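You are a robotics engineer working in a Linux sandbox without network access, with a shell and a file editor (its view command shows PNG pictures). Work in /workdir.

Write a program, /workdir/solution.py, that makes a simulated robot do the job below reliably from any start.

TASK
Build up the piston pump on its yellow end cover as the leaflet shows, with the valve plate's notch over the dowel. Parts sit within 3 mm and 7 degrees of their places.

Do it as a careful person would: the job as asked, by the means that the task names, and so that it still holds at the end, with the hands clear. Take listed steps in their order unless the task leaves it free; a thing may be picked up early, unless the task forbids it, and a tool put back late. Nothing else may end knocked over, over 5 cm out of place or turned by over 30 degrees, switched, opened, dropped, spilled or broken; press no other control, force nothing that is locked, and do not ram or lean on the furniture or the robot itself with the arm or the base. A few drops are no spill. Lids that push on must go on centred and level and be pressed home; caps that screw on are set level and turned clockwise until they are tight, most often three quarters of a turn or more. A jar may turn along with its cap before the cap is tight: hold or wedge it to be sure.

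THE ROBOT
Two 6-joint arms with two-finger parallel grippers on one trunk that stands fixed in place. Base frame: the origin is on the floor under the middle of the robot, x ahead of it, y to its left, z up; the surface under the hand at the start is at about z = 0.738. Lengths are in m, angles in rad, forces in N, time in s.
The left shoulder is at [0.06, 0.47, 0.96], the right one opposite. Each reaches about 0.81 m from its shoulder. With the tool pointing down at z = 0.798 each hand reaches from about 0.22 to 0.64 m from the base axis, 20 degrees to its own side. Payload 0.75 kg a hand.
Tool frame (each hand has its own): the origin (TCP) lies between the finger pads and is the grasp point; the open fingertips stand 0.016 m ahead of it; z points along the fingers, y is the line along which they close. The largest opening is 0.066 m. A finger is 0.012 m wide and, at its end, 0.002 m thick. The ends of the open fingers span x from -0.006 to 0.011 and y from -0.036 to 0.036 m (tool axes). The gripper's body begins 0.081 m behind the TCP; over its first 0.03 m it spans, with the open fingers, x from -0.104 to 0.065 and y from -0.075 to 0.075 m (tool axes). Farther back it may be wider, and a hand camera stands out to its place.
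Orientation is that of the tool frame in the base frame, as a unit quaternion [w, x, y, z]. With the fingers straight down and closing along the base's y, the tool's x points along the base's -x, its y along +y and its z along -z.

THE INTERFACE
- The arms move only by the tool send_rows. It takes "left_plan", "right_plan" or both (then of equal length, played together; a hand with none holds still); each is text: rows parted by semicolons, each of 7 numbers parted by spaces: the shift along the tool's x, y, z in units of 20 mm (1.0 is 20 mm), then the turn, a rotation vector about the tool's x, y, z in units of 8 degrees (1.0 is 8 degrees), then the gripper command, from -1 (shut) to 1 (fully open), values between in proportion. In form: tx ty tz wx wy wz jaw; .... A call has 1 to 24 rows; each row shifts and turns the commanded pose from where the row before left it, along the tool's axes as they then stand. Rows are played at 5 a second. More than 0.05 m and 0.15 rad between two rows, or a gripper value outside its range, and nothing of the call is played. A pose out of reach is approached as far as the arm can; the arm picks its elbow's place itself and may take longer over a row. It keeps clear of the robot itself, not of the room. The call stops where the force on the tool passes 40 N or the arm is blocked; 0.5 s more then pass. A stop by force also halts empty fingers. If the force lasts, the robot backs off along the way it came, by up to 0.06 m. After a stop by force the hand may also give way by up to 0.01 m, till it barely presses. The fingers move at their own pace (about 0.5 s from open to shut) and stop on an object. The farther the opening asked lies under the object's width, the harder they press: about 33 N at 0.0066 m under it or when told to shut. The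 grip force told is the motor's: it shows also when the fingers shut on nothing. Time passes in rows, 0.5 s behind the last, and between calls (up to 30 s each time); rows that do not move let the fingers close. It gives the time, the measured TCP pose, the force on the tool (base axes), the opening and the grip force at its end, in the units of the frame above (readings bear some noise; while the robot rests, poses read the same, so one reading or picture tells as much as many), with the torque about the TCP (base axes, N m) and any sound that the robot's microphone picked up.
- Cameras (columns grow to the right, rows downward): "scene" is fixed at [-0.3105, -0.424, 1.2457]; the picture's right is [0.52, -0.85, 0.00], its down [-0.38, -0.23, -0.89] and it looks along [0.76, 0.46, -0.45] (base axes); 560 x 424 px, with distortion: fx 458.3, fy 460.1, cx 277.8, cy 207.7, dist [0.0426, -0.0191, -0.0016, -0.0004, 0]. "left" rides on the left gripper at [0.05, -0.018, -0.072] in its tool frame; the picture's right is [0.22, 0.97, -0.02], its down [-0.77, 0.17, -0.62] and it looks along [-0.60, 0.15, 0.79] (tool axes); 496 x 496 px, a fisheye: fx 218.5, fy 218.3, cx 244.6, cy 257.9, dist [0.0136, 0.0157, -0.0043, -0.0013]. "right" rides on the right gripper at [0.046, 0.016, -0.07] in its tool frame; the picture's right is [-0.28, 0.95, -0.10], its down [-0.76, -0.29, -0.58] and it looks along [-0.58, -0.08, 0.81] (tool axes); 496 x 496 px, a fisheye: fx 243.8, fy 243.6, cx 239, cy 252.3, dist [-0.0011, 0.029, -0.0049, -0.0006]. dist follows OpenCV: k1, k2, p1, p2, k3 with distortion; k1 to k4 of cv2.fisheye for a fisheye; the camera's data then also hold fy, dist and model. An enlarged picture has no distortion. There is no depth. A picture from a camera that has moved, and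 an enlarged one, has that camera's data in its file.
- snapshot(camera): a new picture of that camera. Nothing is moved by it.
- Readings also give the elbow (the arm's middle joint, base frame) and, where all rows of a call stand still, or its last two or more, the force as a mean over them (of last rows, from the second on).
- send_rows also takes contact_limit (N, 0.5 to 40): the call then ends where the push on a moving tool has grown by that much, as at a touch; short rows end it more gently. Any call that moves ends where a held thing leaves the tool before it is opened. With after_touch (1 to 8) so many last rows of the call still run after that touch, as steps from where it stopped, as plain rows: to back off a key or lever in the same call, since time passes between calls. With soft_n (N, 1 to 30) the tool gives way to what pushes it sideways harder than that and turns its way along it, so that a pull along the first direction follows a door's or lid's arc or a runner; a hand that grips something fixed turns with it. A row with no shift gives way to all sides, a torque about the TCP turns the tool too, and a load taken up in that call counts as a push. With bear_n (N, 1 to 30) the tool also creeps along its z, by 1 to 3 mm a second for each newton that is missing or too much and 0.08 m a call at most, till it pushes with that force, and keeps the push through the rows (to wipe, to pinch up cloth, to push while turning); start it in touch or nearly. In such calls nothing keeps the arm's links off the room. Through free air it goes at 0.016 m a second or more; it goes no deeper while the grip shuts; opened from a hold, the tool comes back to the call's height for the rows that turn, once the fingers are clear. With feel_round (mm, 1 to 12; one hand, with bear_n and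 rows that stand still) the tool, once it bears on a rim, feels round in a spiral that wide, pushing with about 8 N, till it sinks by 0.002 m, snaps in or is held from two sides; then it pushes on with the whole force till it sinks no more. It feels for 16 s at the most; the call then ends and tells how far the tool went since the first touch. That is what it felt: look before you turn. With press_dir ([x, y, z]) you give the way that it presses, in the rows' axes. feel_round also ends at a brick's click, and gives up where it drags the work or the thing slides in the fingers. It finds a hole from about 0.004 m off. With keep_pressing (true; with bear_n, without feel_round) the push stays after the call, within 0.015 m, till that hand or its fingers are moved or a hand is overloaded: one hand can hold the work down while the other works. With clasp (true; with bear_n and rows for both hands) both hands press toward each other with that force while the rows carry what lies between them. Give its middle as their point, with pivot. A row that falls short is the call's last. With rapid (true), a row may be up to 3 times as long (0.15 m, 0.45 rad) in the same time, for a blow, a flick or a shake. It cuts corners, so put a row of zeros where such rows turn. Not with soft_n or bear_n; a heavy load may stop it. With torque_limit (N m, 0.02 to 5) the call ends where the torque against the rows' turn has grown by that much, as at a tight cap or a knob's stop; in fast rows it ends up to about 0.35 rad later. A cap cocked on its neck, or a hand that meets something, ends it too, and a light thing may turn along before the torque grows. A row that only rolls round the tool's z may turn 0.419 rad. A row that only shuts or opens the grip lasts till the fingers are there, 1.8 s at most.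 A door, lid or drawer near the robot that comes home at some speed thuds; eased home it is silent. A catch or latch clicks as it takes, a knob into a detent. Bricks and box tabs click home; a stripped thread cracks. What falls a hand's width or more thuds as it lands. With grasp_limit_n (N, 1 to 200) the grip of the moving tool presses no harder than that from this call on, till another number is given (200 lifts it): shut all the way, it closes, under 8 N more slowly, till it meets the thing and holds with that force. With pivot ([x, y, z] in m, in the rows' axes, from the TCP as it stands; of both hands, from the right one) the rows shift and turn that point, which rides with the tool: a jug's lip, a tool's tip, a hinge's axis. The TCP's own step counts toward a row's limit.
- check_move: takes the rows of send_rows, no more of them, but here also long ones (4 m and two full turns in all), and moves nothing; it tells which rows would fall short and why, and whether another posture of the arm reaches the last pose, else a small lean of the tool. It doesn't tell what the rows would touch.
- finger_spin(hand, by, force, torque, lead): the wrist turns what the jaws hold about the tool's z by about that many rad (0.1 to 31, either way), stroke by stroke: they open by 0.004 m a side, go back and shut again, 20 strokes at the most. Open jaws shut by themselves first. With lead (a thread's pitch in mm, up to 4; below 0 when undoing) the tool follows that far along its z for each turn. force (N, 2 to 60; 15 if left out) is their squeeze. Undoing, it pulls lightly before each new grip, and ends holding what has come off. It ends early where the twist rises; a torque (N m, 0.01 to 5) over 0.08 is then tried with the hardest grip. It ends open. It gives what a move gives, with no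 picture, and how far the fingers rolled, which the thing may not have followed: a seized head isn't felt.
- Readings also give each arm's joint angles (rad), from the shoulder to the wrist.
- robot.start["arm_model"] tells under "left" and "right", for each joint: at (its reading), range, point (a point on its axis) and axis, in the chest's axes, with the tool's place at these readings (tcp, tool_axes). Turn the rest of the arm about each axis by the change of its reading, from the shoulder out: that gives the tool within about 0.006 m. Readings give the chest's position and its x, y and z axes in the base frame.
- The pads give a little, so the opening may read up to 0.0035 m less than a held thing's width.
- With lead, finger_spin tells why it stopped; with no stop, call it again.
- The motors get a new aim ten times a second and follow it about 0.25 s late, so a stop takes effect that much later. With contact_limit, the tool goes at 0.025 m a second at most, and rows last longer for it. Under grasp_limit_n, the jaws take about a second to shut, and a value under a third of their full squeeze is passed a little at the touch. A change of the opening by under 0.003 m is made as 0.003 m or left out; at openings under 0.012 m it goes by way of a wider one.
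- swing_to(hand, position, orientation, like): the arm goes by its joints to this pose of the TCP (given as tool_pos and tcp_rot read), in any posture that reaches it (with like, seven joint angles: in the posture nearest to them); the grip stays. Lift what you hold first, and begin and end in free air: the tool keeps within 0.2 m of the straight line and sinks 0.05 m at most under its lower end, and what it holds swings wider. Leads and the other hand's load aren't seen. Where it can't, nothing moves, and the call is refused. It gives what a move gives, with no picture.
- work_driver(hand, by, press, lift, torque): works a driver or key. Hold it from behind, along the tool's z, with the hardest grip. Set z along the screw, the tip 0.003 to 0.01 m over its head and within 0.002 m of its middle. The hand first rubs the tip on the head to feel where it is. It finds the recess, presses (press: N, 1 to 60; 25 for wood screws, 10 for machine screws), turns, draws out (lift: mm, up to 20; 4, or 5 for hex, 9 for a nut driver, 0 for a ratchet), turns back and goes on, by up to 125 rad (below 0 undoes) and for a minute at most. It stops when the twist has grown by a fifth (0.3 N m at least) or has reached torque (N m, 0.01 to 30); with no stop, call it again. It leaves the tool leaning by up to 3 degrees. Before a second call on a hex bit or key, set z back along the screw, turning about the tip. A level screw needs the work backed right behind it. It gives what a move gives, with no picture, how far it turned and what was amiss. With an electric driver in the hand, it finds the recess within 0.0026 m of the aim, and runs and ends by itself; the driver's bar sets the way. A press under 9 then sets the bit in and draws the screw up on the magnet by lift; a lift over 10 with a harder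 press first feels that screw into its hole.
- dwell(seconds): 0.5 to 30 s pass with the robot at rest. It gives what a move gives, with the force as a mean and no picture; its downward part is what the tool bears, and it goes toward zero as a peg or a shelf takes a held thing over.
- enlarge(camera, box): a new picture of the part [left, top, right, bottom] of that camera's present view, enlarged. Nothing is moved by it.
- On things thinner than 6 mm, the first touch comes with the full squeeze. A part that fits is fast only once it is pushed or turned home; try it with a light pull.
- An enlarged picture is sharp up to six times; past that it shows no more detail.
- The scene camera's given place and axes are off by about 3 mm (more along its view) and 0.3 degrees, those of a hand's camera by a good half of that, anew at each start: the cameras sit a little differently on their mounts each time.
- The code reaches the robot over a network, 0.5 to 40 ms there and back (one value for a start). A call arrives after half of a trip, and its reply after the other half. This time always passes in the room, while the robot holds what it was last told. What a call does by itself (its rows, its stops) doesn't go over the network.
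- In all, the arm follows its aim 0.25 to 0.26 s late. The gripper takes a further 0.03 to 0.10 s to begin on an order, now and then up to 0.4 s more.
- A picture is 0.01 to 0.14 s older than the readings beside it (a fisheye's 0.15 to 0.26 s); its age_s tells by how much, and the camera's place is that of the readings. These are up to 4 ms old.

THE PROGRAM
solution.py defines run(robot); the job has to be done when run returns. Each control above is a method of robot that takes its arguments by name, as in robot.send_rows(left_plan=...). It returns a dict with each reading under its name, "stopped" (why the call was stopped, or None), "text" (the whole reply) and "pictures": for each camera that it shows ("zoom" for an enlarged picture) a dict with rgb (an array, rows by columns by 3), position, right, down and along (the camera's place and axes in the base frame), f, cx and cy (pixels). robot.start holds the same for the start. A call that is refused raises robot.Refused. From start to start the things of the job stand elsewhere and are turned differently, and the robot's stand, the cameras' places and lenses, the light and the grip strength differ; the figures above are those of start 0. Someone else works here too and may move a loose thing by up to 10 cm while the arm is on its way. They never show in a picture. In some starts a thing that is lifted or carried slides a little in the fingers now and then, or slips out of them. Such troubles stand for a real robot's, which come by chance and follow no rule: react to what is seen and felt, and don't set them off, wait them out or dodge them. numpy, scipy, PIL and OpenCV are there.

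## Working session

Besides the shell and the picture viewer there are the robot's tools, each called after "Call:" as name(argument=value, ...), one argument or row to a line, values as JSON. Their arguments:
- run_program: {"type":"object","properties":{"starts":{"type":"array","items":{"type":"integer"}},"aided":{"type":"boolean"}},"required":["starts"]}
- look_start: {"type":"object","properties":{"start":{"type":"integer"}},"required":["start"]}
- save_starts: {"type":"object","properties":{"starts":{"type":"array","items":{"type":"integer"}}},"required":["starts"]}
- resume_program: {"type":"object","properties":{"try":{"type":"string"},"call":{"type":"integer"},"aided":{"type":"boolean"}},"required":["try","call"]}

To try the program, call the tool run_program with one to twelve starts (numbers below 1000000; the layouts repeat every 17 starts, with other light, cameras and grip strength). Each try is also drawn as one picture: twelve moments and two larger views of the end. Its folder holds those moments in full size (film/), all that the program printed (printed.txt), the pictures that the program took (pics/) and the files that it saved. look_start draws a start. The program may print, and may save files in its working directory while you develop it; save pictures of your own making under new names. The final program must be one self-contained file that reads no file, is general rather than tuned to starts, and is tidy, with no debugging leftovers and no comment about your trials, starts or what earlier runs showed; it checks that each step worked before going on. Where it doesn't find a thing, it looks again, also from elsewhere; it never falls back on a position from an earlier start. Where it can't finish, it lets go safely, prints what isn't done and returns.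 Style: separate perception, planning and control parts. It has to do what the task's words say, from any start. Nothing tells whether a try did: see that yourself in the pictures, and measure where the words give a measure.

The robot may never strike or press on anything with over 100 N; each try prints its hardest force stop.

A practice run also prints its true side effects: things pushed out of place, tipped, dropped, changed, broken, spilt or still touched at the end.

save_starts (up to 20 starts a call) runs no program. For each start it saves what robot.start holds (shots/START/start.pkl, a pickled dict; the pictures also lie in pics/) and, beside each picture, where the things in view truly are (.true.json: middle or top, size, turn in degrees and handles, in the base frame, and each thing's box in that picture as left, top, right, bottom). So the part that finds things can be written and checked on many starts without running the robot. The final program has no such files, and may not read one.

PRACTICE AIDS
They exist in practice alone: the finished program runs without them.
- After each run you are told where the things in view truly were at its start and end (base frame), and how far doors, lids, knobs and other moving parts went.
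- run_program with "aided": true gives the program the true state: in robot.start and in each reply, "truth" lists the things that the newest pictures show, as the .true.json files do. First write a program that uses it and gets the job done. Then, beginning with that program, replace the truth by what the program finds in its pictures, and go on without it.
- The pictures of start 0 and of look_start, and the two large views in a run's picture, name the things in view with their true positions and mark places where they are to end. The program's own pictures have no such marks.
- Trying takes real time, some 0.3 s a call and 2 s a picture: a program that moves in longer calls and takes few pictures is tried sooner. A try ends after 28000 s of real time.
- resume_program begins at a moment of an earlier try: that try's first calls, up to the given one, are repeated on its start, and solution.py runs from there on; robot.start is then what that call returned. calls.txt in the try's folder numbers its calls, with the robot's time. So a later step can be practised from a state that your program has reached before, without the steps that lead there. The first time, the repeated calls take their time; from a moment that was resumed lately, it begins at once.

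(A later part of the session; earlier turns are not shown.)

```bash
cd /workdir; cat src/30_views.py src/38_chart.py
```

```text
# ------------------------------------------------------------------------------------------------
# Perception: pictures and edge fitting
# ------------------------------------------------------------------------------------------------

LEVEL, ASKEW = 0.5 * DEG, 9 * DEG


def sample(image, pixels):
    """Bilinear samples of an image at a 2-D array of pixel positions; zero outside."""
    return cv2.remap(image, pixels.astype(np.float32), None, cv2.INTER_LINEAR)


def camera_pose(picture):
    u, _, v = np.linalg.svd(np.array([picture["right"], picture["down"], picture["along"]]).T)
    return make_pose(u @ v, picture["position"])


class Lens:
    """Maps points in a camera's frame to pixels."""

    FIELD = 1.08    # the usable angle from the axis
    WIDEST = 1.7    # the same for an enlarged picture, as a tangent

    def __init__(self, picture):
        self.focal = np.array([picture["f"], picture.get("fy", picture["f"])])
        self.centre = np.array([picture["cx"], picture["cy"]]) - 0.5
        self.fisheye = picture["dist"] if picture.get("model") == "fisheye" else None
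        self.size = picture["rgb"].shape[0]

    def project(self, points):
        points = np.asarray(points)
        if self.fisheye is None:
            scale = 1 / np.maximum(points[..., 2], MM)
        else:
            radius = np.hypot(points[..., 0], points[..., 1]) + 1e-12
            angle = np.minimum(np.arctan2(radius, points[..., 2]), 1.6)
            scale = angle * np.polyval([*self.fisheye[::-1], 1], angle**2) / radius
        return points[..., :2] * scale[..., None] * self.focal + self.centre

    def box_round(self, points):
        """The box to enlarge, so that the undistorted picture shows the points and is still sharp."""
        flat = np.clip(points[:, :2] / np.maximum(points[:, 2:], MM), -self.WIDEST, self.WIDEST)
        half = max(np.ptp(flat, axis=0).max() / 2, self.size / 12 / self.focal[0])
        middle = np.clip((flat.min(0) + flat.max(0)) / 2, half - self.WIDEST, self.WIDEST - half)
        corners = [[*(middle + half * np.array(side)), 1] for side in itertools.product((-1, 1), repeat=2)]
        inner = np.sort(self.project(corners), axis=0)[1:3]
        return [int(round(value)) for value in np.clip(inner, 0, self.size - 1).ravel()]


@dataclass
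class Stance:
    """How an arm stood when it took a picture."""

    hand: str
    joints: np.ndarray
    load: float


class View:
    """A hand camera's picture, with a mask of the pixels where nothing is known to hide a plane."""

    def __init__(self, picture, stance, mount, opening, plane):
        self.rgb = np.asarray(picture["rgb"], np.uint8)
        self.lens = Lens(picture)
        self.stance = stance
        self.plane = plane
        self.clear = np.zeros(self.rgb.shape[:2], np.uint8)
        self.clear[3:-3, 3:-3] = 1
        if self.lens.fisheye is not None:
            rows, columns = np.indices(self.clear.shape)
            radius = np.hypot(columns - self.lens.centre[0], rows - self.lens.centre[1])
            self.clear[radius > Lens.FIELD * self.lens.focal[0]] = 0
        for side in (-1, 1):
            sections = [apply(inverse(mount), finger_section(back, opening, side))
                        for back in np.linspace(-0.001, 0.075, 13)]
            for near, far in zip(sections, sections[1:]):
                self.hide(np.vstack([near, far]), margin=0.008)

    def hide(self, points, margin=0.003):
        """Masks a convex body, given by points in the camera's frame, with a margin in rad."""
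        heights = apply(inverse(self.plane), points)[:, 2:]
        if heights.max() > 1.5 * MM:
            pixels = self.lens.project(points - np.minimum(heights, 0) * self.plane[:3, 2])
            hull = cv2.convexHull(np.clip(pixels, -2e4, 2e4).astype(np.int32))
            cv2.fillConvexPoly(self.clear, hull, 0)
            cv2.polylines(self.clear, [hull], True, 0, int(2 * margin * self.lens.focal[0]) + 1)

    def hide_cylinder(self, top, radius, height):
        self.hide(apply(top, cylinder_points(radius, height)))

    def shows(self, points):
        return sample(self.clear, self.lens.project(points)[None])[0] > 0

    def blueness(self):
        """A view of how blue each pixel is, in which shadows and highlights have no edges."""
        _, green, blue = cv2.split(cv2.GaussianBlur(self.rgb.astype(np.float32), (0, 0), 0.7) + 15)
        view = copy(self)
        view.rgb = cv2.merge([100 * np.log(blue / green)] * 3)
        return view

    def flatten(self, plane, half, step):
        """The picture and its mask, drawn onto a square of the plane (a pose in the camera's frame)."""
        count = int(round(half / step))
        ticks = np.arange(-count, count + 1) * step
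        points = (plane[:3, 3] + ticks[None, :, None] * plane[:3, 0]
                  + ticks[:, None, None] * plane[:3, 1])
        pixels = self.lens.project(points)
        image = self.rgb.astype(np.float32)
        shrink = step * self.lens.focal[0] / norm(plane[:3, 3])
        if shrink > 1.3:
            image = cv2.GaussianBlur(image, (0, 0), 0.4 * shrink)
        return sample(image, pixels), sample(self.clear, pixels)


def gradients(image, blur):
    smooth = cv2.GaussianBlur(image.astype(np.float32), (0, 0), blur)
    return cv2.Scharr(smooth, -1, 1, 0) / 32, cv2.Scharr(smooth, -1, 0, 1) / 32


def edge_field(image, clear):
    """Each pixel's edge direction as a doubled angle, of length one where the edge is distinct."""
    gx, gy = gradients(image, 0.6)
    add = np.ones((1, 3), np.float32)
    xx, yy, xy = (cv2.transform(product, add) for product in (gx * gx, gy * gy, gx * gy))
    weight = clear / (xx + yy + 40)
    return cv2.merge([(xx - yy) * weight, 2 * xy * weight])


def edge_template(kind, yaw, eye, step):
    """The edge field that a part would leave on the plane of its top, seen from the eye."""
    turned = kind.edges_from(eye @ rot_z(yaw))[:, :3] @ rot_z(yaw).T
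    flat = eye[:2] + (turned[:, :2] - eye[:2]) * (eye[2] / (eye[2] - turned[:, 2:]))
    angle = 2 * (np.arctan2(kind.edges[:, 4], kind.edges[:, 3]) + yaw) + np.pi
    reach = int(kind.radius / step) + 3
    cells = np.clip(np.round(flat / step).astype(int) + reach, 0, 2 * reach)
    template = np.zeros((2 * reach + 1, 2 * reach + 1, 2), np.float32)
    np.add.at(template, (cells[:, 1], cells[:, 0]), np.column_stack([np.cos(angle), np.sin(angle)]))
    return cv2.GaussianBlur(template, (0, 0), 0.6) / len(angle)


def match_scores(field, kind, yaws, eye, step):
    """For each cell of an edge field, how well the part fits there and at which of the yaws."""
    templates = [edge_template(kind, yaw, eye, step) for yaw in yaws]
    reach = len(templates[0]) // 2
    padded = cv2.copyMakeBorder(field, reach, reach, reach, reach, cv2.BORDER_CONSTANT)
    scores = np.array([cv2.matchTemplate(padded, t, cv2.TM_CCORR) for t in templates])
    return scores.max(0), np.asarray(yaws)[scores.argmax(0)]


def peaks(scores, count, spacing):
    """The best cells (row, column) of a score map, no two nearer than the spacing."""
    scores = scores.copy()
    for _ in range(count):
        row, column = np.unravel_index(scores.argmax(), scores.shape)
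        yield row, column
        cv2.circle(scores, (int(column), int(row)), int(spacing), -1, -1)


def all_yaws(kind, spacing):
    if not kind.symmetry:
        return [0.0]
    period = TURN / kind.symmetry
    return wrap(np.linspace(0, period, int(np.ceil(period / spacing)), endpoint=False), period)


def search(view, kind, guess, reach, yaws):
    """The likeliest pose of a part in the plane of the guess, within that reach of it."""
    step = kind.radius / 28
    field = edge_field(*view.flatten(guess, kind.radius + reach, step))
    scores, best_yaw = match_scores(field, kind, yaws, inverse(guess)[:3, 3], step)
    offsets = (np.dstack(np.indices(scores.shape)[::-1]) - len(scores) // 2) * step
    scores[norm(offsets, axis=2) > reach] = -1
    cell = np.unravel_index(scores.argmax(), scores.shape)
    return guess @ upright([*offsets[cell], 0], best_yaw[cell])


def candidates(view, kind, plane, half, count):
    """Scores and poses of the places in a square of a plane that look most like a part's top."""
    step = max(kind.radius / 24, norm(plane[:3, 3]) / 300)
    image, clear = view.flatten(plane, half + kind.radius, step)
    scores, yaws = match_scores(edge_field(image, clear), kind, all_yaws(kind, (20 if kind is VALVE else 7) * DEG),
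                                inverse(plane)[:3, 3], step)
    face = cylinder_points((kind.radius + kind.hole) / 2, 0, 1)[:, :2] / step
    for row, column in peaks(scores, count, kind.radius / step):
        own, around = np.median(sample(image, np.array([face, 3 * face]) + [column, row]), axis=1)
        hollow = not kind.hole and own.sum() < 0.4 * around.sum()
        offset = (np.array([column, row]) - len(scores) // 2) * step
        if kind.tint * (own[0] - own[2]) >= 0 and not hollow and norm(offset) < half:
            yield scores[row, column], plane @ upright([*offset, 0], yaws[row, column])


@dataclass
class Fit:
    """A part's pose in a camera's frame.

    The edges' misfit after a small motion in the part's own axes is weights @ motion + misfit.
    """

    pose: np.ndarray
    weights: np.ndarray
    misfit: np.ndarray
    quality: float
    stance: Stance
    kind: Kind

    def residual(self, pose):
        return self.weights @ to_motion(inverse(self.pose) @ pose) + self.misfit

    def blend(self, guess, spread):
        """The pose that agrees best with the edges and with a guess of that spread."""
        rows = np.vstack([self.weights, np.diag(1 / np.asarray(spread))])
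        wanted = np.concatenate([-self.residual(guess), np.zeros(6)])
        return guess @ to_pose(np.linalg.lstsq(rows, wanted, rcond=None)[0])


def spread_of(level, height, tilt, yaw):
    return np.array([level, level, height, tilt, tilt, yaw])


def project_edges(lens, edges, pose):
    """Pixels and normals of edge samples, and their shift along these per motion of the part."""
    points, tangents = apply(pose, edges[:, :3]), edges[:, 3:6] @ pose[:3, :3].T
    flat = points[:, :2] / points[:, 2:]
    along = (tangents[:, :2] - flat * tangents[:, 2:]) * lens.focal
    normals = along[:, ::-1] * [1, -1] / norm(along, axis=1, keepdims=True)
    scaled = normals * lens.focal
    slope = (np.column_stack([scaled, -(scaled * flat).sum(1)]) / points[:, 2:]) @ pose[:3, :3]
    return lens.project(points), normals, np.hstack([slope, np.cross(edges[:, :3], slope)])


def find_edges(slopes, pixels, normals, polarity, reach):
    """For each sample, the distance to the best edge along its normal, and whether there is one."""
    steps = np.arange(-np.ceil(reach.max()) - 1, np.ceil(reach.max()) + 1.1, 0.5)
    probes = pixels[:, None] + steps[None, :, None] * normals[:, None]
    gx, gy = (sample(slope, probes) for slope in slopes)
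    across = gx * normals[:, None, :1] + gy * normals[:, None, 1:]
    strength = norm(across, axis=2)
    usable = ((strength**2 > 0.8 * (gx**2 + gy**2).sum(2)) & (strength > 1.8)
              & (across.sum(2) * polarity[:, None] >= 0) & (abs(steps) <= reach))
    crest = (strength >= np.roll(strength, 1, 1)) & (strength > np.roll(strength, -1, 1))
    score = usable * crest * np.sqrt(strength) * np.exp(-0.7 * (steps / reach)**2)
    best, rows = np.clip(score.argmax(1), 2, len(steps) - 3), np.arange(len(pixels))
    before, at, after = (strength[rows, best + i] for i in (-2, 0, 2))
    fine = np.clip(0.5 * (before - after) / np.minimum(before - 2 * at + after, -1e-3), -0.7, 0.7)
    return steps[best] + fine, score.max(1) > 0


def fit_edges(view, kind, guess, spread):
    """Refines a part's pose in an enlarged picture; None if too little of it shows."""
    slopes = gradients(view.rgb, 0.8)
    pixel = norm(guess[:3, 3]) / view.lens.focal[0]
    tolerance = max(1.0, 0.16 * MM / pixel)
    widest = max((0.3 * MM + kind.radius / 18) / pixel, 2 * tolerance)
    pose = guess
    for reach in np.geomspace(widest, 2 * tolerance, 7):
        edges = kind.edges_from(inverse(pose)[:3, 3])
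        shown = view.shows(apply(pose, edges[:, :3]))
        if shown.mean() < 0.25:
            return None
        edges = edges[shown]
        pixels, normals, jacobian = project_edges(view.lens, edges, pose)
        bevel = np.cross(edges[:, 3:6], UP) * edges[:, 8:] - abs(edges[:, 8:]) * UP
        half = (jacobian[:, :3] * bevel).sum(1) / 2
        across, found = find_edges(slopes, pixels + half[:, None] * normals, normals, edges[:, 6],
                                   reach + abs(half[:, None]))
        motion, drift = np.zeros(6), to_motion(inverse(guess) @ pose)
        for _ in range(4):
            offset = across - abs(half) * np.sign(across - jacobian @ motion)
            weight = found / (1 + (4 * (offset - jacobian @ motion) / reach)**2) / tolerance**2
            information = (jacobian.T * weight) @ jacobian
            motion = np.linalg.solve(information + np.diag(spread**-2.0),
                                     jacobian.T @ (weight * offset) - drift / spread**2)
        pose = pose @ to_pose(motion)
    rest = offset - jacobian @ motion
    good = found & (abs(rest) < tolerance + kind.radius / 250 / pixel)
    shares = [good[kind.groups[shown] == group].mean() for group in range(len(kind.curves))
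              if (kind.groups[shown] == group).sum() >= 6]
    values, axes = np.linalg.eigh(information + 1e-6 * np.eye(6))
    weights = (axes * np.sqrt(values)).T
    misfit = -np.linalg.solve(weights.T, jacobian.T @ (weight * rest))
    # An edge seen a little too wide or narrow all round reads as a change of distance.
    blur = weights[:, :3] @ inverse(pose)[:3, 3] * (0.03 * MM + 0.15 * pixel) / kind.radius
    soften = np.linalg.inv(np.linalg.cholesky(np.eye(6) + np.outer(blur, blur)))
    quality = (good.mean() + min(shares, default=0)) / 2 * min(1.0, 0.6 + shown.mean())
    return Fit(pose, soften @ weights, soften @ misfit, quality, view.stance, kind)


def best_fit(fits):
    return max(filter(None, fits), key=lambda fit: fit.quality, default=None)


def locate(view, kind, guess, reach, yaws, lifts, tilt):
    """The best fit of a part near a guess, or None.

    It is tried at each of the lifts along the line of sight and, if it may lie askew, tipped to all sides.
    """
    spread, eye = spread_of(3 * MM, 5 * MM, tilt, 0.1), inverse(guess)[:3, 3]
    view = view.blueness() if kind.tint < 0 else view
    tips = [np.zeros(3), *(tilt * direction(sixth * TURN / 6) for sixth in range(6) if tilt >= ASKEW)]
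    starts = [guess @ to_pose([*(lift * eye / eye[2]), *tip]) for lift in lifts for tip in tips]
    return best_fit(fit_edges(view, kind, search(view, kind, start, reach, yaws), spread) for start in starts)


def locate_swung(view, hanging):
    """The best fit of a held piston that may have swung about y through its head, or None."""
    head, spread = upright((HELD_PISTON.radius, 0, 0)), np.array([1.2 * MM] * 3 + [0.1 * DEG, 3 * DEG, 2 * DEG])
    guesses = [hanging @ head @ make_pose(rot_y(swing) @ rot_z(lean)) @ inverse(head)
               for swing in np.arange(-24, 25, 3) * DEG for lean in np.array([-3, 0, 3]) * DEG]
    return best_fit(fit_edges(view, HELD_PISTON, guess, spread) for guess in guesses)


def band_score(view, profile, pose):
    """How well the brass or the splines of a part that is seen from the side show where they should."""
    along, across = np.arange(-profile.radius / MM + 2, profile.radius / MM + 12), np.arange(-3.6, 3.7, 0.3)
    points = np.array([[(x, y, 0) for x in along] for y in across]) * MM
    eye = inverse(pose)[:3, 3] * [0, 1, 1]
    pixels = view.lens.project(apply(pose, points + 0.8 * profile.height * eye / norm(eye)))
    strip = np.log(sample(view.rgb, pixels) + 15.0)
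    grooves = cv2.morphologyEx(strip.mean(2), cv2.MORPH_BLACKHAT, np.ones((7, 1), np.uint8))
    seen = (8 * grooves if profile.splined else strip[..., 0] - strip[..., 2]).mean(0)
    spread = np.cov(seen, np.searchsorted(profile.bands, along) % 2)
    return spread[0, 1] / np.sqrt((spread[0, 0] + 0.1**2) * spread[1, 1])


def right_way_round(view, profile, pose):
    """The band score and the pose of a lying part, turned end for end if that agrees better."""
    if not profile.bands:
        return 1.0, pose
    return max(((band_score(view, profile, each), each) for each in (pose, pose @ upright((0, 0, 0), np.pi))),
               key=lambda option: option[0])


def dowel_scores(view, cover):
    """How sharply something stands out at each of the four places where the dowel may be."""
    scores = np.full(4, np.nan)
    for quarter in range(4):
        plane = cover @ upright(rot_z(quarter * TURN / 4) @ DOWEL)
        image, clear = view.flatten(plane, 5 * MM, 0.4 * MM)
        if clear.all():
            grey = np.log(image.mean(2) + 30)
            detail = cv2.GaussianBlur(grey, (0, 0), 0.8) - cv2.GaussianBlur(grey, (0, 0), 2.0)
            scores[quarter] = abs(detail[6:-6, 6:-6]).mean()
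    return scores


# ------------------------------------------------------------------------------------------------
# Perception: the bare table and the fixtures on it
# ------------------------------------------------------------------------------------------------

class Chart:
    """A map of where the table's own colour has been seen."""

    STEP, HALF, MIDDLE = 4 * MM, 0.68, np.array([0.55, 0.0])

    def __init__(self):
        count = int(round(self.HALF / self.STEP))
        self.places = (np.dstack(np.indices((2 * count + 1,) * 2)[::-1]) - count) * self.STEP + self.MIDDLE
        self.unlikeness = np.full(self.places.shape[:2], np.nan)

    def add(self, view, camera, table):
        """Takes in a view, taking the table's colour from the greener of the places known to be bare."""
        image, clear = view.flatten(inverse(camera) @ upright([*self.MIDDLE, table]), self.HALF, self.STEP)
        red, green, blue = np.log(image + 10).transpose(2, 0, 1)
        colours = np.dstack([red - green, blue - green, 0.1 * (red + green + blue)])
        distance = norm(self.places - camera[:2, 3], axis=2)
        bare = self.cover < 0
        below = colours[(clear > 0) & (distance < 0.28) & (bare if bare.any() else True)]
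        if len(below) < 300:
            return
        table_colour = np.median(below[below[:, 0] <= np.percentile(below[:, 0], 75 if bare.any() else 40)], axis=0)
        seen = (clear > 0) & (distance < 1.9 * (camera[2, 3] - table))
        self.unlikeness = np.fmin(self.unlikeness, np.where(seen, norm(colours - table_colour, axis=2), np.nan))

    @property
    def cover(self):
        """1 where something hides the table or it ends, -1 where it is bare, 0 where it was not seen."""
        return np.nan_to_num(np.clip((self.unlikeness - 0.13) / 0.06, -1, 1)).astype(np.float32)

    def rectangle(self, size, taken):
        """The footprint of that size which stands out best, apart from the solids already taken."""
        cover = self.cover
        for solid in taken:
            points = np.insert(self.places.reshape(-1, 2), 2, solid.pose[2, 3], axis=1)
            cover[solid.distances(points).reshape(cover.shape) < 0.012] = -0.5
        half, border = np.array(size[:2]) / 2, 0.024
        reach = int((norm(half) + border) / self.STEP)
        cells = (np.dstack(np.indices((2 * reach + 1,) * 2)[::-1]) - reach) * self.STEP
        cover = np.pad(cover, reach)
        options = []
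        for yaw in np.arange(-90, 90, 2.5) * DEG:
            outside = (abs(cells @ rot_z(yaw)[:2, :2]) - half).max(axis=2)
            template = (-np.sign(outside) * (abs(outside) < border)).astype(np.float32)
            _, score, _, (column, row) = cv2.minMaxLoc(cv2.matchTemplate(cover, template, cv2.TM_CCORR))
            options.append((score, upright([*self.places[row, column], 0], yaw)))
        return max(options, key=lambda option: option[0])[1]

    def fixtures(self, table, cover):
        """The parts board, the rack and the leaflet, which leans away from the end cover."""
        solids = []
        for size in (BOARD_SIZE, RACK_SIZE):
            pose = shifted(self.rectangle(size, [cover, *solids]), (table + size[2]) * UP)
            solids.append(Solid(pose, size[2], half=(size[0] / 2, size[1] / 2)))
        stand = shifted(self.rectangle(LEAFLET_STAND, [cover, *solids]), table * UP)
        if apply(inverse(stand), cover.pose[:3, 3])[0] > 0:
            stand = stand @ upright((0, 0, 0), np.pi)
        sheet = (stand @ make_pose(rot_y(-LEAFLET_SLOPE), (-LEAFLET_STAND[0] / 2, 0, 0))
                 @ upright((LEAFLET_HEIGHT / 2, 0, 0)))
        return [*solids, Solid(sheet, 0.12, 4 * MM, (LEAFLET_HEIGHT / 2, LEAFLET_STAND[1] / 2))]

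    def open_places(self, room):
        """Places on a coarse grid with at least that much bare table all round."""
        distance = cv2.distanceTransform((self.cover < 0).astype(np.uint8), cv2.DIST_L2, 5) * self.STEP
        return self.places[::5, ::5][distance[::5, ::5] > room]
```

```bash
cd /workdir; cat src/40_bench.py src/70_scout.py
```

```text
# ------------------------------------------------------------------------------------------------
# Perception: what stands on the bench
# ------------------------------------------------------------------------------------------------

PROFILE_FIT, GOOD_FIT, SURE_FIT, CERTAIN_FIT = 0.33, 0.5, 0.6, 0.72
FAINT_MATCH, LIKELY_MATCH = 0.3, 0.42


@dataclass(eq=False)
class Thing:
    kind: Kind
    pose: np.ndarray
    level: float = None     # height of its top over the table, if it stands upright on something known
    fitted: bool = False
    mark: Landmark = None
    inverted: bool = False  # it stands on its head, and the pose is that of its underside

    @property
    def top(self):
        return self.pose[:3, 3]

    @property
    def on_pedestal(self):
        return abs((self.level or 0) - self.kind.height - BOARD_SIZE[2] - ON_PEDESTAL) < MM

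    @property
    def solid(self):
        if self.kind is COVER:
            return Solid(self.pose, COVER.height, half=(0.064, 0.056))
        return Solid(self.pose, self.kind.height, self.kind.radius)


class Bench:
    """The robot's knowledge of the parts, kept up to date by looking at them."""

    def __init__(self, calibration):
        self.calibration = calibration
        self.chart = Chart()
        self.things = []
        self.last_seen = {}
        self.fixtures = []
        self.standing_hand = []

    def all(self, kind, fitted=None):
        return [t for t in self.things if t.kind is kind and fitted in (None, t.fitted)]

    def lacks(self, kind):
        return len(self.all(kind)) < ORDER.count(kind)

    def lose(self, thing):
        """Notes that a thing is no longer where it was."""
        self.things.remove(thing)
        self.last_seen[thing.kind] = thing.top

    def lost_near(self, kind, place):
        return self.lacks(kind) and kind in self.last_seen and norm((self.last_seen[kind] - place)[:2]) < 0.04

    def solids(self, without=None):
        table = Solid(upright(self.calibration.table * UP), 0.2, 2.0)
        return [table, *self.fixtures, *self.standing_hand, *(t.solid for t in self.things if t is not without)]

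    def heights_round(self, thing, place):
        """The heights of all that would be under a part at that place, or close beside it."""
        solids = [*self.fixtures[:2], *(t.solid for t in self.things if t is not thing)]
        return [self.calibration.table, *(s.pose[2, 3] for s in solids if s.aside(place) < thing.kind.radius + 6 * MM)]

    def faces(self, kind):
        """The faces that a part may turn upward; one that has been lost may be upside down."""
        fallen = kind in self.last_seen and not self.all(kind, fitted=True)
        return [kind, UNDERSIDES[kind]] if fallen and kind in UNDERSIDES else [kind]

    def bedded(self, kind, pose):
        """The pose of a part's profile when it lies there, on what is under its middle or under its ends."""
        profile, solids = PROFILES[kind], [self.solids()[0], *self.fixtures[:2], self.all(COVER)[0].solid]
        tip, middle, top = (max(s.pose[2, 3] for s in solids if s.aside(apply(pose, (x * profile.radius, 0, 0))) < 0)
                            for x in (-0.9, 0, 0.9))
        tip, top = (tip, top) if kind.slender and middle < max(tip, top) else (middle, middle)
        slope = profile.slope + np.arcsin((top - tip) / (2 * profile.radius))
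        return make_pose(rot_z(np.arctan2(pose[1, 0], pose[0, 0])) @ rot_y(-slope),
                         [*pose[:2, 3], (tip + top) / 2 + profile.height])

    def view(self, arm, kind, pose, reach):
        """An enlarged view of a part near a pose, with the held part and taller neighbours masked."""
        view = arm.zoom(pose, kind.radius + reach, kind.relief)
        if view:
            to_camera = inverse(self.calibration.camera(view.stance))
            mirrored = 1.5 * MM if kind is SPRING else 0.0
            for thing in self.things:
                top = arm.tool @ arm.hold if thing is arm.held else thing.pose
                above = top[2, 3] - pose[2, 3]
                if above > 3 * MM and thing.kind is not COVER and level_distance(top, pose) < 0.15:
                    view.hide_cylinder(to_camera @ top, thing.kind.radius + mirrored, min(thing.kind.height, above))
        return view

    def measure(self, arm, kind, pose, reach, yaws=None, lifts=(0.0,), tilt=LEVEL):
        """A good fit of a part near that pose, or None."""
        view = self.view(arm, kind, pose, reach)
        if view is None:
            return None
        guess = inverse(self.calibration.camera(view.stance)) @ pose
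        fit = locate(view, kind, guess, reach, all_yaws(kind, 4 * DEG) if yaws is None else yaws, lifts, tilt)
        return fit if fit and fit.quality > GOOD_FIT else None

    def measure_upper_face(self, arm, kind, pose, reach, **leeway):
        """A good fit of that face of a part of which the most edges show, or None."""
        fits = [self.measure(arm, face, pose, reach, **leeway) for face in self.faces(kind)]
        return max(filter(None, fits), key=lambda fit: fit.quality * len(fit.kind.edges), default=None)

    def pose_of(self, fit, guess=None, spread=None):
        """A fit's pose in the base frame, blended with a guess if one is given."""
        camera = self.calibration.camera(fit.stance)
        return camera @ (fit.pose if guess is None else fit.blend(inverse(camera) @ guess, spread))

    def level_of(self, thing, fit):
        """How badly a fit agrees with the likeliest support at its place, and the top's height on that one."""
        kind, table, place = thing.kind, self.calibration.table, self.pose_of(fit)[:3, 3]
        feet = [(0.0, max((kind.radius - 3 * MM - solid.aside(place) for solid in self.fixtures[:2]), default=0))]
        for solid, berth in zip(self.fixtures, (ON_PEDESTAL, IN_RACK)):
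            feet += [(solid.height + rise, solid.aside(place)) for rise in {0, berth * (kind.berth == berth)}]
        feet += [(other.top[2] - table, 0) for other in self.things
                 if other.kind.wide and other is not thing and other.solid.aside(place) < 0]
        doubt = (0.0032 + 0.12 * MM / kind.radius) * norm(fit.pose[:3, 3]) + 0.2 * MM
        return min((np.hypot((table + foot + kind.height - place[2]) / doubt, np.clip(conflict / (4 * MM), 0, 3)),
                    foot + kind.height) for foot, conflict in feet)

    def record(self, thing, fit, stays=1.2 * MM):
        """Takes in a fit of an upright thing; farther off than `stays`, it has been moved."""
        seen, mark = self.pose_of(fit), thing.mark
        spread = spread_of(0.05, 0.3 * MM, 0.15 * DEG, 0.2)
        guess = upright([*seen[:2, 3], self.calibration.table + thing.level], yaw_of(seen))
        seen = self.pose_of(fit, guess, spread) if stays < 0.01 else seen
        if (mark is None or abs(mark.level - thing.level) > MM or level_distance(seen, mark.pose) > stays
                or abs(wrap(yaw_of(seen) - mark.state[3])) * thing.kind.radius > stays):
            thing.mark = Landmark(np.append(seen[:3, 3], yaw_of(seen)), thing.level)
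        self.calibration.add(fit, thing.mark)
        thing.pose = self.pose_of(fit, thing.mark.pose, spread)

    def record_loose(self, thing, fit):
        """Takes in a fit of a loose thing, which may lie askew or on something unknown."""
        disagreement, thing.level = self.level_of(thing, fit)
        thing.inverted = fit.kind is not thing.kind
        if disagreement > 4 or tilt_of(self.pose_of(fit)) > 3 * DEG:
            thing.pose, thing.level, thing.mark = self.pose_of(fit), None, None
        else:
            self.record(thing, fit, stays=4 * MM)

    def observe(self, arm, thing, reach=8 * MM):
        """Looks at a thing again; tells whether it is there."""
        kind, before = thing.kind, thing.pose
        if kind in PROFILES and lies(before):
            return self.observe_lying(arm, thing)
        fit = self.measure_upper_face(arm, kind, before, reach) if thing.level else None
        if not thing.fitted and (fit is None or fit.quality < CERTAIN_FIT):
            other = self.measure_upper_face(arm, kind, before, reach, lifts=(-8 * MM, 0, 8 * MM),
                                            tilt=ASKEW if kind.wide else LEVEL)
            if fit is None or other and other.quality > fit.quality + 0.15:
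                fit = other
        if fit:
            (self.record if thing.fitted else self.record_loose)(thing, fit)
        if kind is COVER and level_distance(thing.pose, before) > 2 * MM:
            self.carry([part for part in self.things if part.fitted and part is not thing], before, thing.pose)
        return fit is not None

    def observe_lying(self, arm, thing):
        """Looks at a part that has fallen over; tells whether it is there."""
        kind, profile, reach = thing.kind, PROFILES[thing.kind], 0.012
        place = self.bedded(kind, thing.pose @ inverse(kind.from_profile))
        if (view := self.view(arm, profile, place, reach)) is None:
            return False
        camera = self.calibration.camera(view.stance)
        guess = inverse(camera) @ place
        vague = not kind.slender and thing not in self.things
        yaws = all_yaws(profile, 4 * DEG) if vague else np.arange(-24, 25, 2) * DEG
        fit = locate(view, profile, guess, reach, yaws, (0.0,), 2 * DEG)
        if fit is None or fit.quality < (GOOD_FIT if vague else PROFILE_FIT):
            return False
        score, pose = right_way_round(view, profile, fit.blend(guess, spread_of(0.05, 0.1 * MM, 0.1 * DEG, 0.5)))
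        thing.pose = camera @ pose @ kind.from_profile
        return score > 0.75

    def observe_rotor(self, arm):
        """Looks at the fitted retainer together with the pistons in it; tells whether it is there."""
        retainer, count = self.all(RETAINER)[0], len(self.all(PISTON, fitted=True))
        guess = shifted(retainer.pose, (PISTON.seated - RETAINER.seated) * UP)
        yaws = np.arange(-24, 25, 3) * DEG
        fit = (self.measure(arm, ROTORS[count], guess, 6 * MM, yaws)
               or self.measure(arm, ROTORS[count], guess, 0.014, yaws, tilt=ASKEW))
        if fit:
            seen = self.pose_of(fit, guess, spread_of(0.05, 0.3 * MM, 0.15 * DEG, 0.5))
            self.set_rotor(upright([*seen[:2, 3], retainer.top[2]], yaw_of(seen)))
        return fit is not None

    def set_rotor(self, pose):
        """Gives the fitted retainer a new pose; the pistons in it go along."""
        retainer = self.all(RETAINER)[0]
        self.carry([retainer, *self.all(PISTON, fitted=True)], retainer.pose, pose)

    @staticmethod
    def carry(things, before, after):
        """Lets upright things go along with the motion from one upright pose to another."""
        for thing in things:
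            pose = after @ inverse(before) @ thing.pose
            thing.pose, thing.mark = upright(pose[:3, 3], yaw_of(pose)), None

    def find_over(self, arm, thing, seat, highest):
        """Looks for a part on its seat and up to that far straight over it; tells whether it is there."""
        before = thing.pose
        for tilt in (LEVEL, ASKEW) if thing.kind.wide else (LEVEL,):
            for height in np.arange(0, highest + 4 * MM, 7 * MM):
                thing.pose = shifted(seat, height * UP)
                fit = self.measure(arm, thing.kind, thing.pose, 4 * MM + height / 20, lifts=(0, 3.5 * MM), tilt=tilt)
                if fit:
                    thing.pose = self.pose_of(fit, upright(thing.top, yaw_of(self.pose_of(fit))),
                                              spread_of(0.8 * MM + height / 15, 0.02, tilt, 0.5))
                    return True
        thing.pose = before
        return False

    def observe_held(self, arm):
        """Measures how the held part sits in the fingers; tells whether it was seen."""
        kind, mount = arm.held.kind, self.calibration.mount(arm.hand)
        top_shows = (inverse(arm.hold) @ mount)[2, 3] > 0.03
        if not top_shows or (view := arm.zoom(arm.tool @ arm.hold, kind.radius + 7 * MM, kind.relief)) is None:
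            return False
        yaws = np.arange(-20, 21, 4) * DEG if kind.symmetry else [0.0]
        for slides in np.array([(0, -4), (-8, -12), (4, -16)]) * MM:
            fit = locate(view, kind, inverse(mount) @ arm.hold, 7 * MM, yaws, slides,
                         (0.3 if kind.slender else 4) * DEG)
            if fit and fit.quality > GOOD_FIT:
                arm.hold = mount @ fit.pose
                return True
        return False

    def observe_swing(self, arm, watcher):
        """Measures from the side, with the other hand's camera, how a piston has swung in the fingers."""
        axis, head = arm.hold[:3, 2], arm.hold[:3, 3]
        hanging = (arm.tool @ make_pose(rot_y(np.arctan2(-axis[2], axis[0])), head)
                   @ upright((-HELD_PISTON.radius, 0, 0)))
        view = watcher.zoom(hanging @ upright(0.012 * UP), HELD_PISTON.radius + 6 * MM, 0.024)
        fit = view and locate_swung(view, inverse(self.calibration.camera(view.stance)) @ hanging)
        if fit and fit.quality > GOOD_FIT:
            turn = np.cross(axis, (inverse(arm.tool) @ self.pose_of(fit))[:3, 0])
            arm.hold = to_pose(np.append(head, turn)) @ make_pose(arm.hold[:3, :3])

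    def survey(self, arm):
        """A plain picture, which also goes into the chart."""
        view = arm.snapshot()
        self.chart.add(view, self.calibration.camera(view.stance), self.calibration.table)
        return view

    def scan(self, arm, kinds, least_match):
        """Adds the parts of those kinds that are under the hand's camera and are not yet known."""
        view = self.survey(arm)
        to_camera = inverse(self.calibration.camera(view.stance))
        for kind in kinds:
            for thing in self.things if kind not in self.last_seen else []:
                view.hide_cylinder(to_camera @ thing.pose, thing.kind.radius + MM, thing.kind.height)
            self._scan_standing(arm, view, kind, least_match)
            fallen = kind in self.last_seen or kind.slender and least_match < LIKELY_MATCH
            if fallen and kind in PROFILES and self.lacks(kind):
                self._scan_lying(arm, view, kind)

    def _candidates(self, view, kind, feet):
        camera, table = self.calibration.camera(view.stance), self.calibration.table
        planes = [inverse(camera) @ upright([*camera[:2, 3], table + foot + kind.height]) for foot in feet]
        return [each for plane in planes for each in candidates(view, kind, plane, 0.7 * (camera[2, 3] - table), 24)]

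    def _is_new(self, camera, point):
        """Whether the line of sight to a point passes clear of the tops of all known things."""
        ray = point - camera[:3, 3]
        return min(norm(np.cross(thing.top - point, ray)) for thing in self.things) > 0.012 * norm(ray)

    def _scan_standing(self, arm, view, kind, least_match):
        camera, tried, misses = self.calibration.camera(view.stance), [], 0
        found = [each for face in self.faces(kind) for each in self._candidates(view, face, (3 * MM, 22 * MM))]
        for score, pose in sorted(found, key=lambda each: -each[0]):
            if score < least_match or misses == 7 or not self.lacks(kind):
                break
            place = camera @ pose
            sight = np.linspace(place[:3, 3] + 0.015 * UP, camera[:3, 3], 30)
            if (all(norm(np.cross(pose[:3, 3], ray)) > kind.radius for ray in tried)
                    and self._is_new(camera, place[:3, 3])
                    and view.shows(apply(pose, cylinder_points(kind.radius, 0, 1))).mean() > 0.8
                    and all(solid.distances(sight).min() > 0 for solid in self.solids())):
                tried.append(pose[:3, 3] / norm(pose[:3, 3]))
                misses += not self.identify(arm, kind, place)

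    def _scan_lying(self, arm, view, kind):
        camera, profile, found = self.calibration.camera(view.stance), PROFILES[kind], []
        for match, pose in self._candidates(view, profile, (0.0, COVER.height)):
            score, pose = right_way_round(view, profile, pose)
            found.append((match * score, Thing(kind, camera @ pose @ kind.from_profile)))
        for score, thing in sorted(found, key=lambda each: -each[0])[:8]:
            if score > 0.19 and self.lacks(kind) and self._is_new(camera, thing.top) and self.observe_lying(arm, thing):
                self.things.append(thing)

    def identify(self, arm, kind, place):
        """Looks closely whether a part of that kind is near a pose, and adds it if so."""
        fallen = kind.wide and kind in self.last_seen
        lifts = self.calibration.table + np.array([0, 8, 17, 30]) * MM + kind.height - place[2, 3]
        fit = self.measure_upper_face(arm, kind, place, 5 * MM, lifts=lifts, tilt=ASKEW if fallen else LEVEL)
        thing = Thing(kind, place)
        if fit and fit.quality > SURE_FIT and (self.level_of(thing, fit)[0] < 2.6
                                               or fallen and fit.quality > CERTAIN_FIT):
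            self.things.append(thing)
            self.record_loose(thing, fit)
        return thing in self.things


# ------------------------------------------------------------------------------------------------
# The job
# ------------------------------------------------------------------------------------------------

class Scout:
    """Carries the hands' cameras over the bench to find things."""

    FIRST_ROUND = [(0.37, 0.12), (0.36, 0.35), (0.58, 0.37), (0.57, 0.14)]
    SECOND_ROUND = [(0.28, 0.23), (0.47, 0.25), (0.47, 0.48), (0.68, 0.27), (0.6, 0.03), (0.3, 0.03), (0.28, 0.45)]

    def __init__(self, bench, mover):
        self.bench, self.mover, self.calibration = bench, mover, bench.calibration

    def sight_cover(self, arm, guess, reach):
        """A view and a good fit of the cover, as seen by a hand that may be some degrees off."""
        view = self.bench.view(arm, COVER, guess, reach)
        fit = view and locate(view, COVER, inverse(self.calibration.camera(view.stance)) @ guess, reach,
                              all_yaws(COVER, 4 * DEG), (-0.014, 0.0, 0.014), 4 * DEG)
        return (view, fit) if fit and fit.quality > GOOD_FIT else (None, None)

    def find_cover(self):
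        for place in ((0.43, 0.02), (0.43, -0.04), (0.38, 0.2), (0.38, -0.2), (0.52, 0.12), (0.52, -0.12)):
            arm = self.mover.nearest_arm(place)
            self.mover.look_from(arm, place, 0.33, lean=22 * DEG)
            plane = upright([*arm.camera[:2, 3], self.calibration.table + COVER.height])
            for _, pose in candidates(arm.snapshot(), COVER, inverse(arm.camera) @ plane, 0.25, 4):
                _, fit = self.sight_cover(arm, arm.camera @ pose, 0.015)
                if fit:
                    cover = Thing(COVER, self.bench.pose_of(fit), COVER.height, fitted=True)
                    self.bench.record(cover, fit, stays=0.06)
                    return cover
        raise Hopeless("the end cover is nowhere to be seen")

    def calibrate(self, cover):
        """Looks at the cover from several sides with each hand, and finds its dowel."""
        dowel = []
        for arm in self.mover.arms.values():
            seen = 0
            for height, spin, lean in ((0.3, 0.3, 35), (0.25, 1.3, 15), (0.23, 2.6, 5),
                                       (0.23, 0.9, 40), (0.2, 0.3, 30)):
                self.mover.look_from(arm, cover.top, height if seen else 0.3, spin, lean * DEG)
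                reach = 0.025 if seen else 0.06
                view, fit = self.sight_cover(arm, cover.pose, reach)
                if fit:
                    self.bench.record(cover, fit, stays=reach)
                    dowel.append(dowel_scores(view, fit.pose))
                    seen += 1
            if seen < 3:
                raise Failed("the end cover cannot be made out")
        cover.pose = cover.pose @ upright((0, 0, 0), np.nanmedian(dowel, axis=0).argmax() * TURN / 4)

    def check_cover(self):
        """Looks whether the pump still stands in its place, and finds it again if not."""
        cover, *parts = [thing for thing in self.bench.things if thing.fitted]
        for arm in reversed(self.mover.arms.values()):
            self.mover.look_from(arm, cover.top, 0.27)
            if self.bench.observe(arm, cover):
                return
        found = self.find_cover().pose
        turn = wrap(yaw_of(found) - yaw_of(cover.pose), TURN / 4)
        self.bench.carry([cover, *parts], cover.pose, with_yaw(found, yaw_of(cover.pose) + turn))
        if not parts:
            self.calibrate(cover)

    def missing(self):
        return [kind for kind in MOST_DISTINCT_FIRST if self.bench.lacks(kind)]

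    def survey(self):
        """Finds the cover if need be, and the fixtures and all loose parts anew."""
        bench = self.bench
        if not bench.things:
            cover = self.find_cover()
            self.calibrate(cover)
            bench.things.append(cover)
        bench.chart = Chart()
        for place in self.both_sides(self.FIRST_ROUND[::-1], "right"):
            self.mover.look_from(self.mover.nearest_arm(place), place, 0.31, lean=20 * DEG)
            bench.survey(self.mover.nearest_arm(place))
        bench.things = [thing for thing in bench.things if thing.fitted]
        bench.fixtures = bench.chart.fixtures(self.calibration.table, bench.things[0].solid)
        self.search()

    @staticmethod
    def both_sides(places, first):
        return [(x, -y * SIDE[hand]) for hand in (first, OTHER[first]) for x, y in places]

    def comb(self, places, height, least_match=LIKELY_MATCH):
        """Looks down from one place after the other for as long as a part is missing."""
        for place in places:
            if self.missing():
                self.mover.look_from(self.mover.nearest_arm(place), place, height, lean=10 * DEG)
                self.bench.scan(self.mover.nearest_arm(place), self.missing(), least_match)

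    def search(self):
        """Looks for the missing parts, first where they were lost and then all over the bench."""
        for kind, place in self.bench.last_seen.items():
            if self.bench.lacks(kind):
                outward = direction(self.mover.nearest_arm(place).chain.bearing(place))
                self.comb([place + step * outward for step in (-0.03, -0.13, 0.08)], 0.26 + kind.height / 2)
        self.comb(self.both_sides(self.FIRST_ROUND, "left"), 0.3)
        self.comb([fixture.pose[:3, 3] for fixture in self.bench.fixtures[1::-1]], 0.35, FAINT_MATCH)
        self.comb(self.both_sides(self.SECOND_ROUND, "left"), 0.28, FAINT_MATCH)
        self.comb(self.both_sides(np.add(self.FIRST_ROUND, 0.05), "right"), 0.36, FAINT_MATCH)
```

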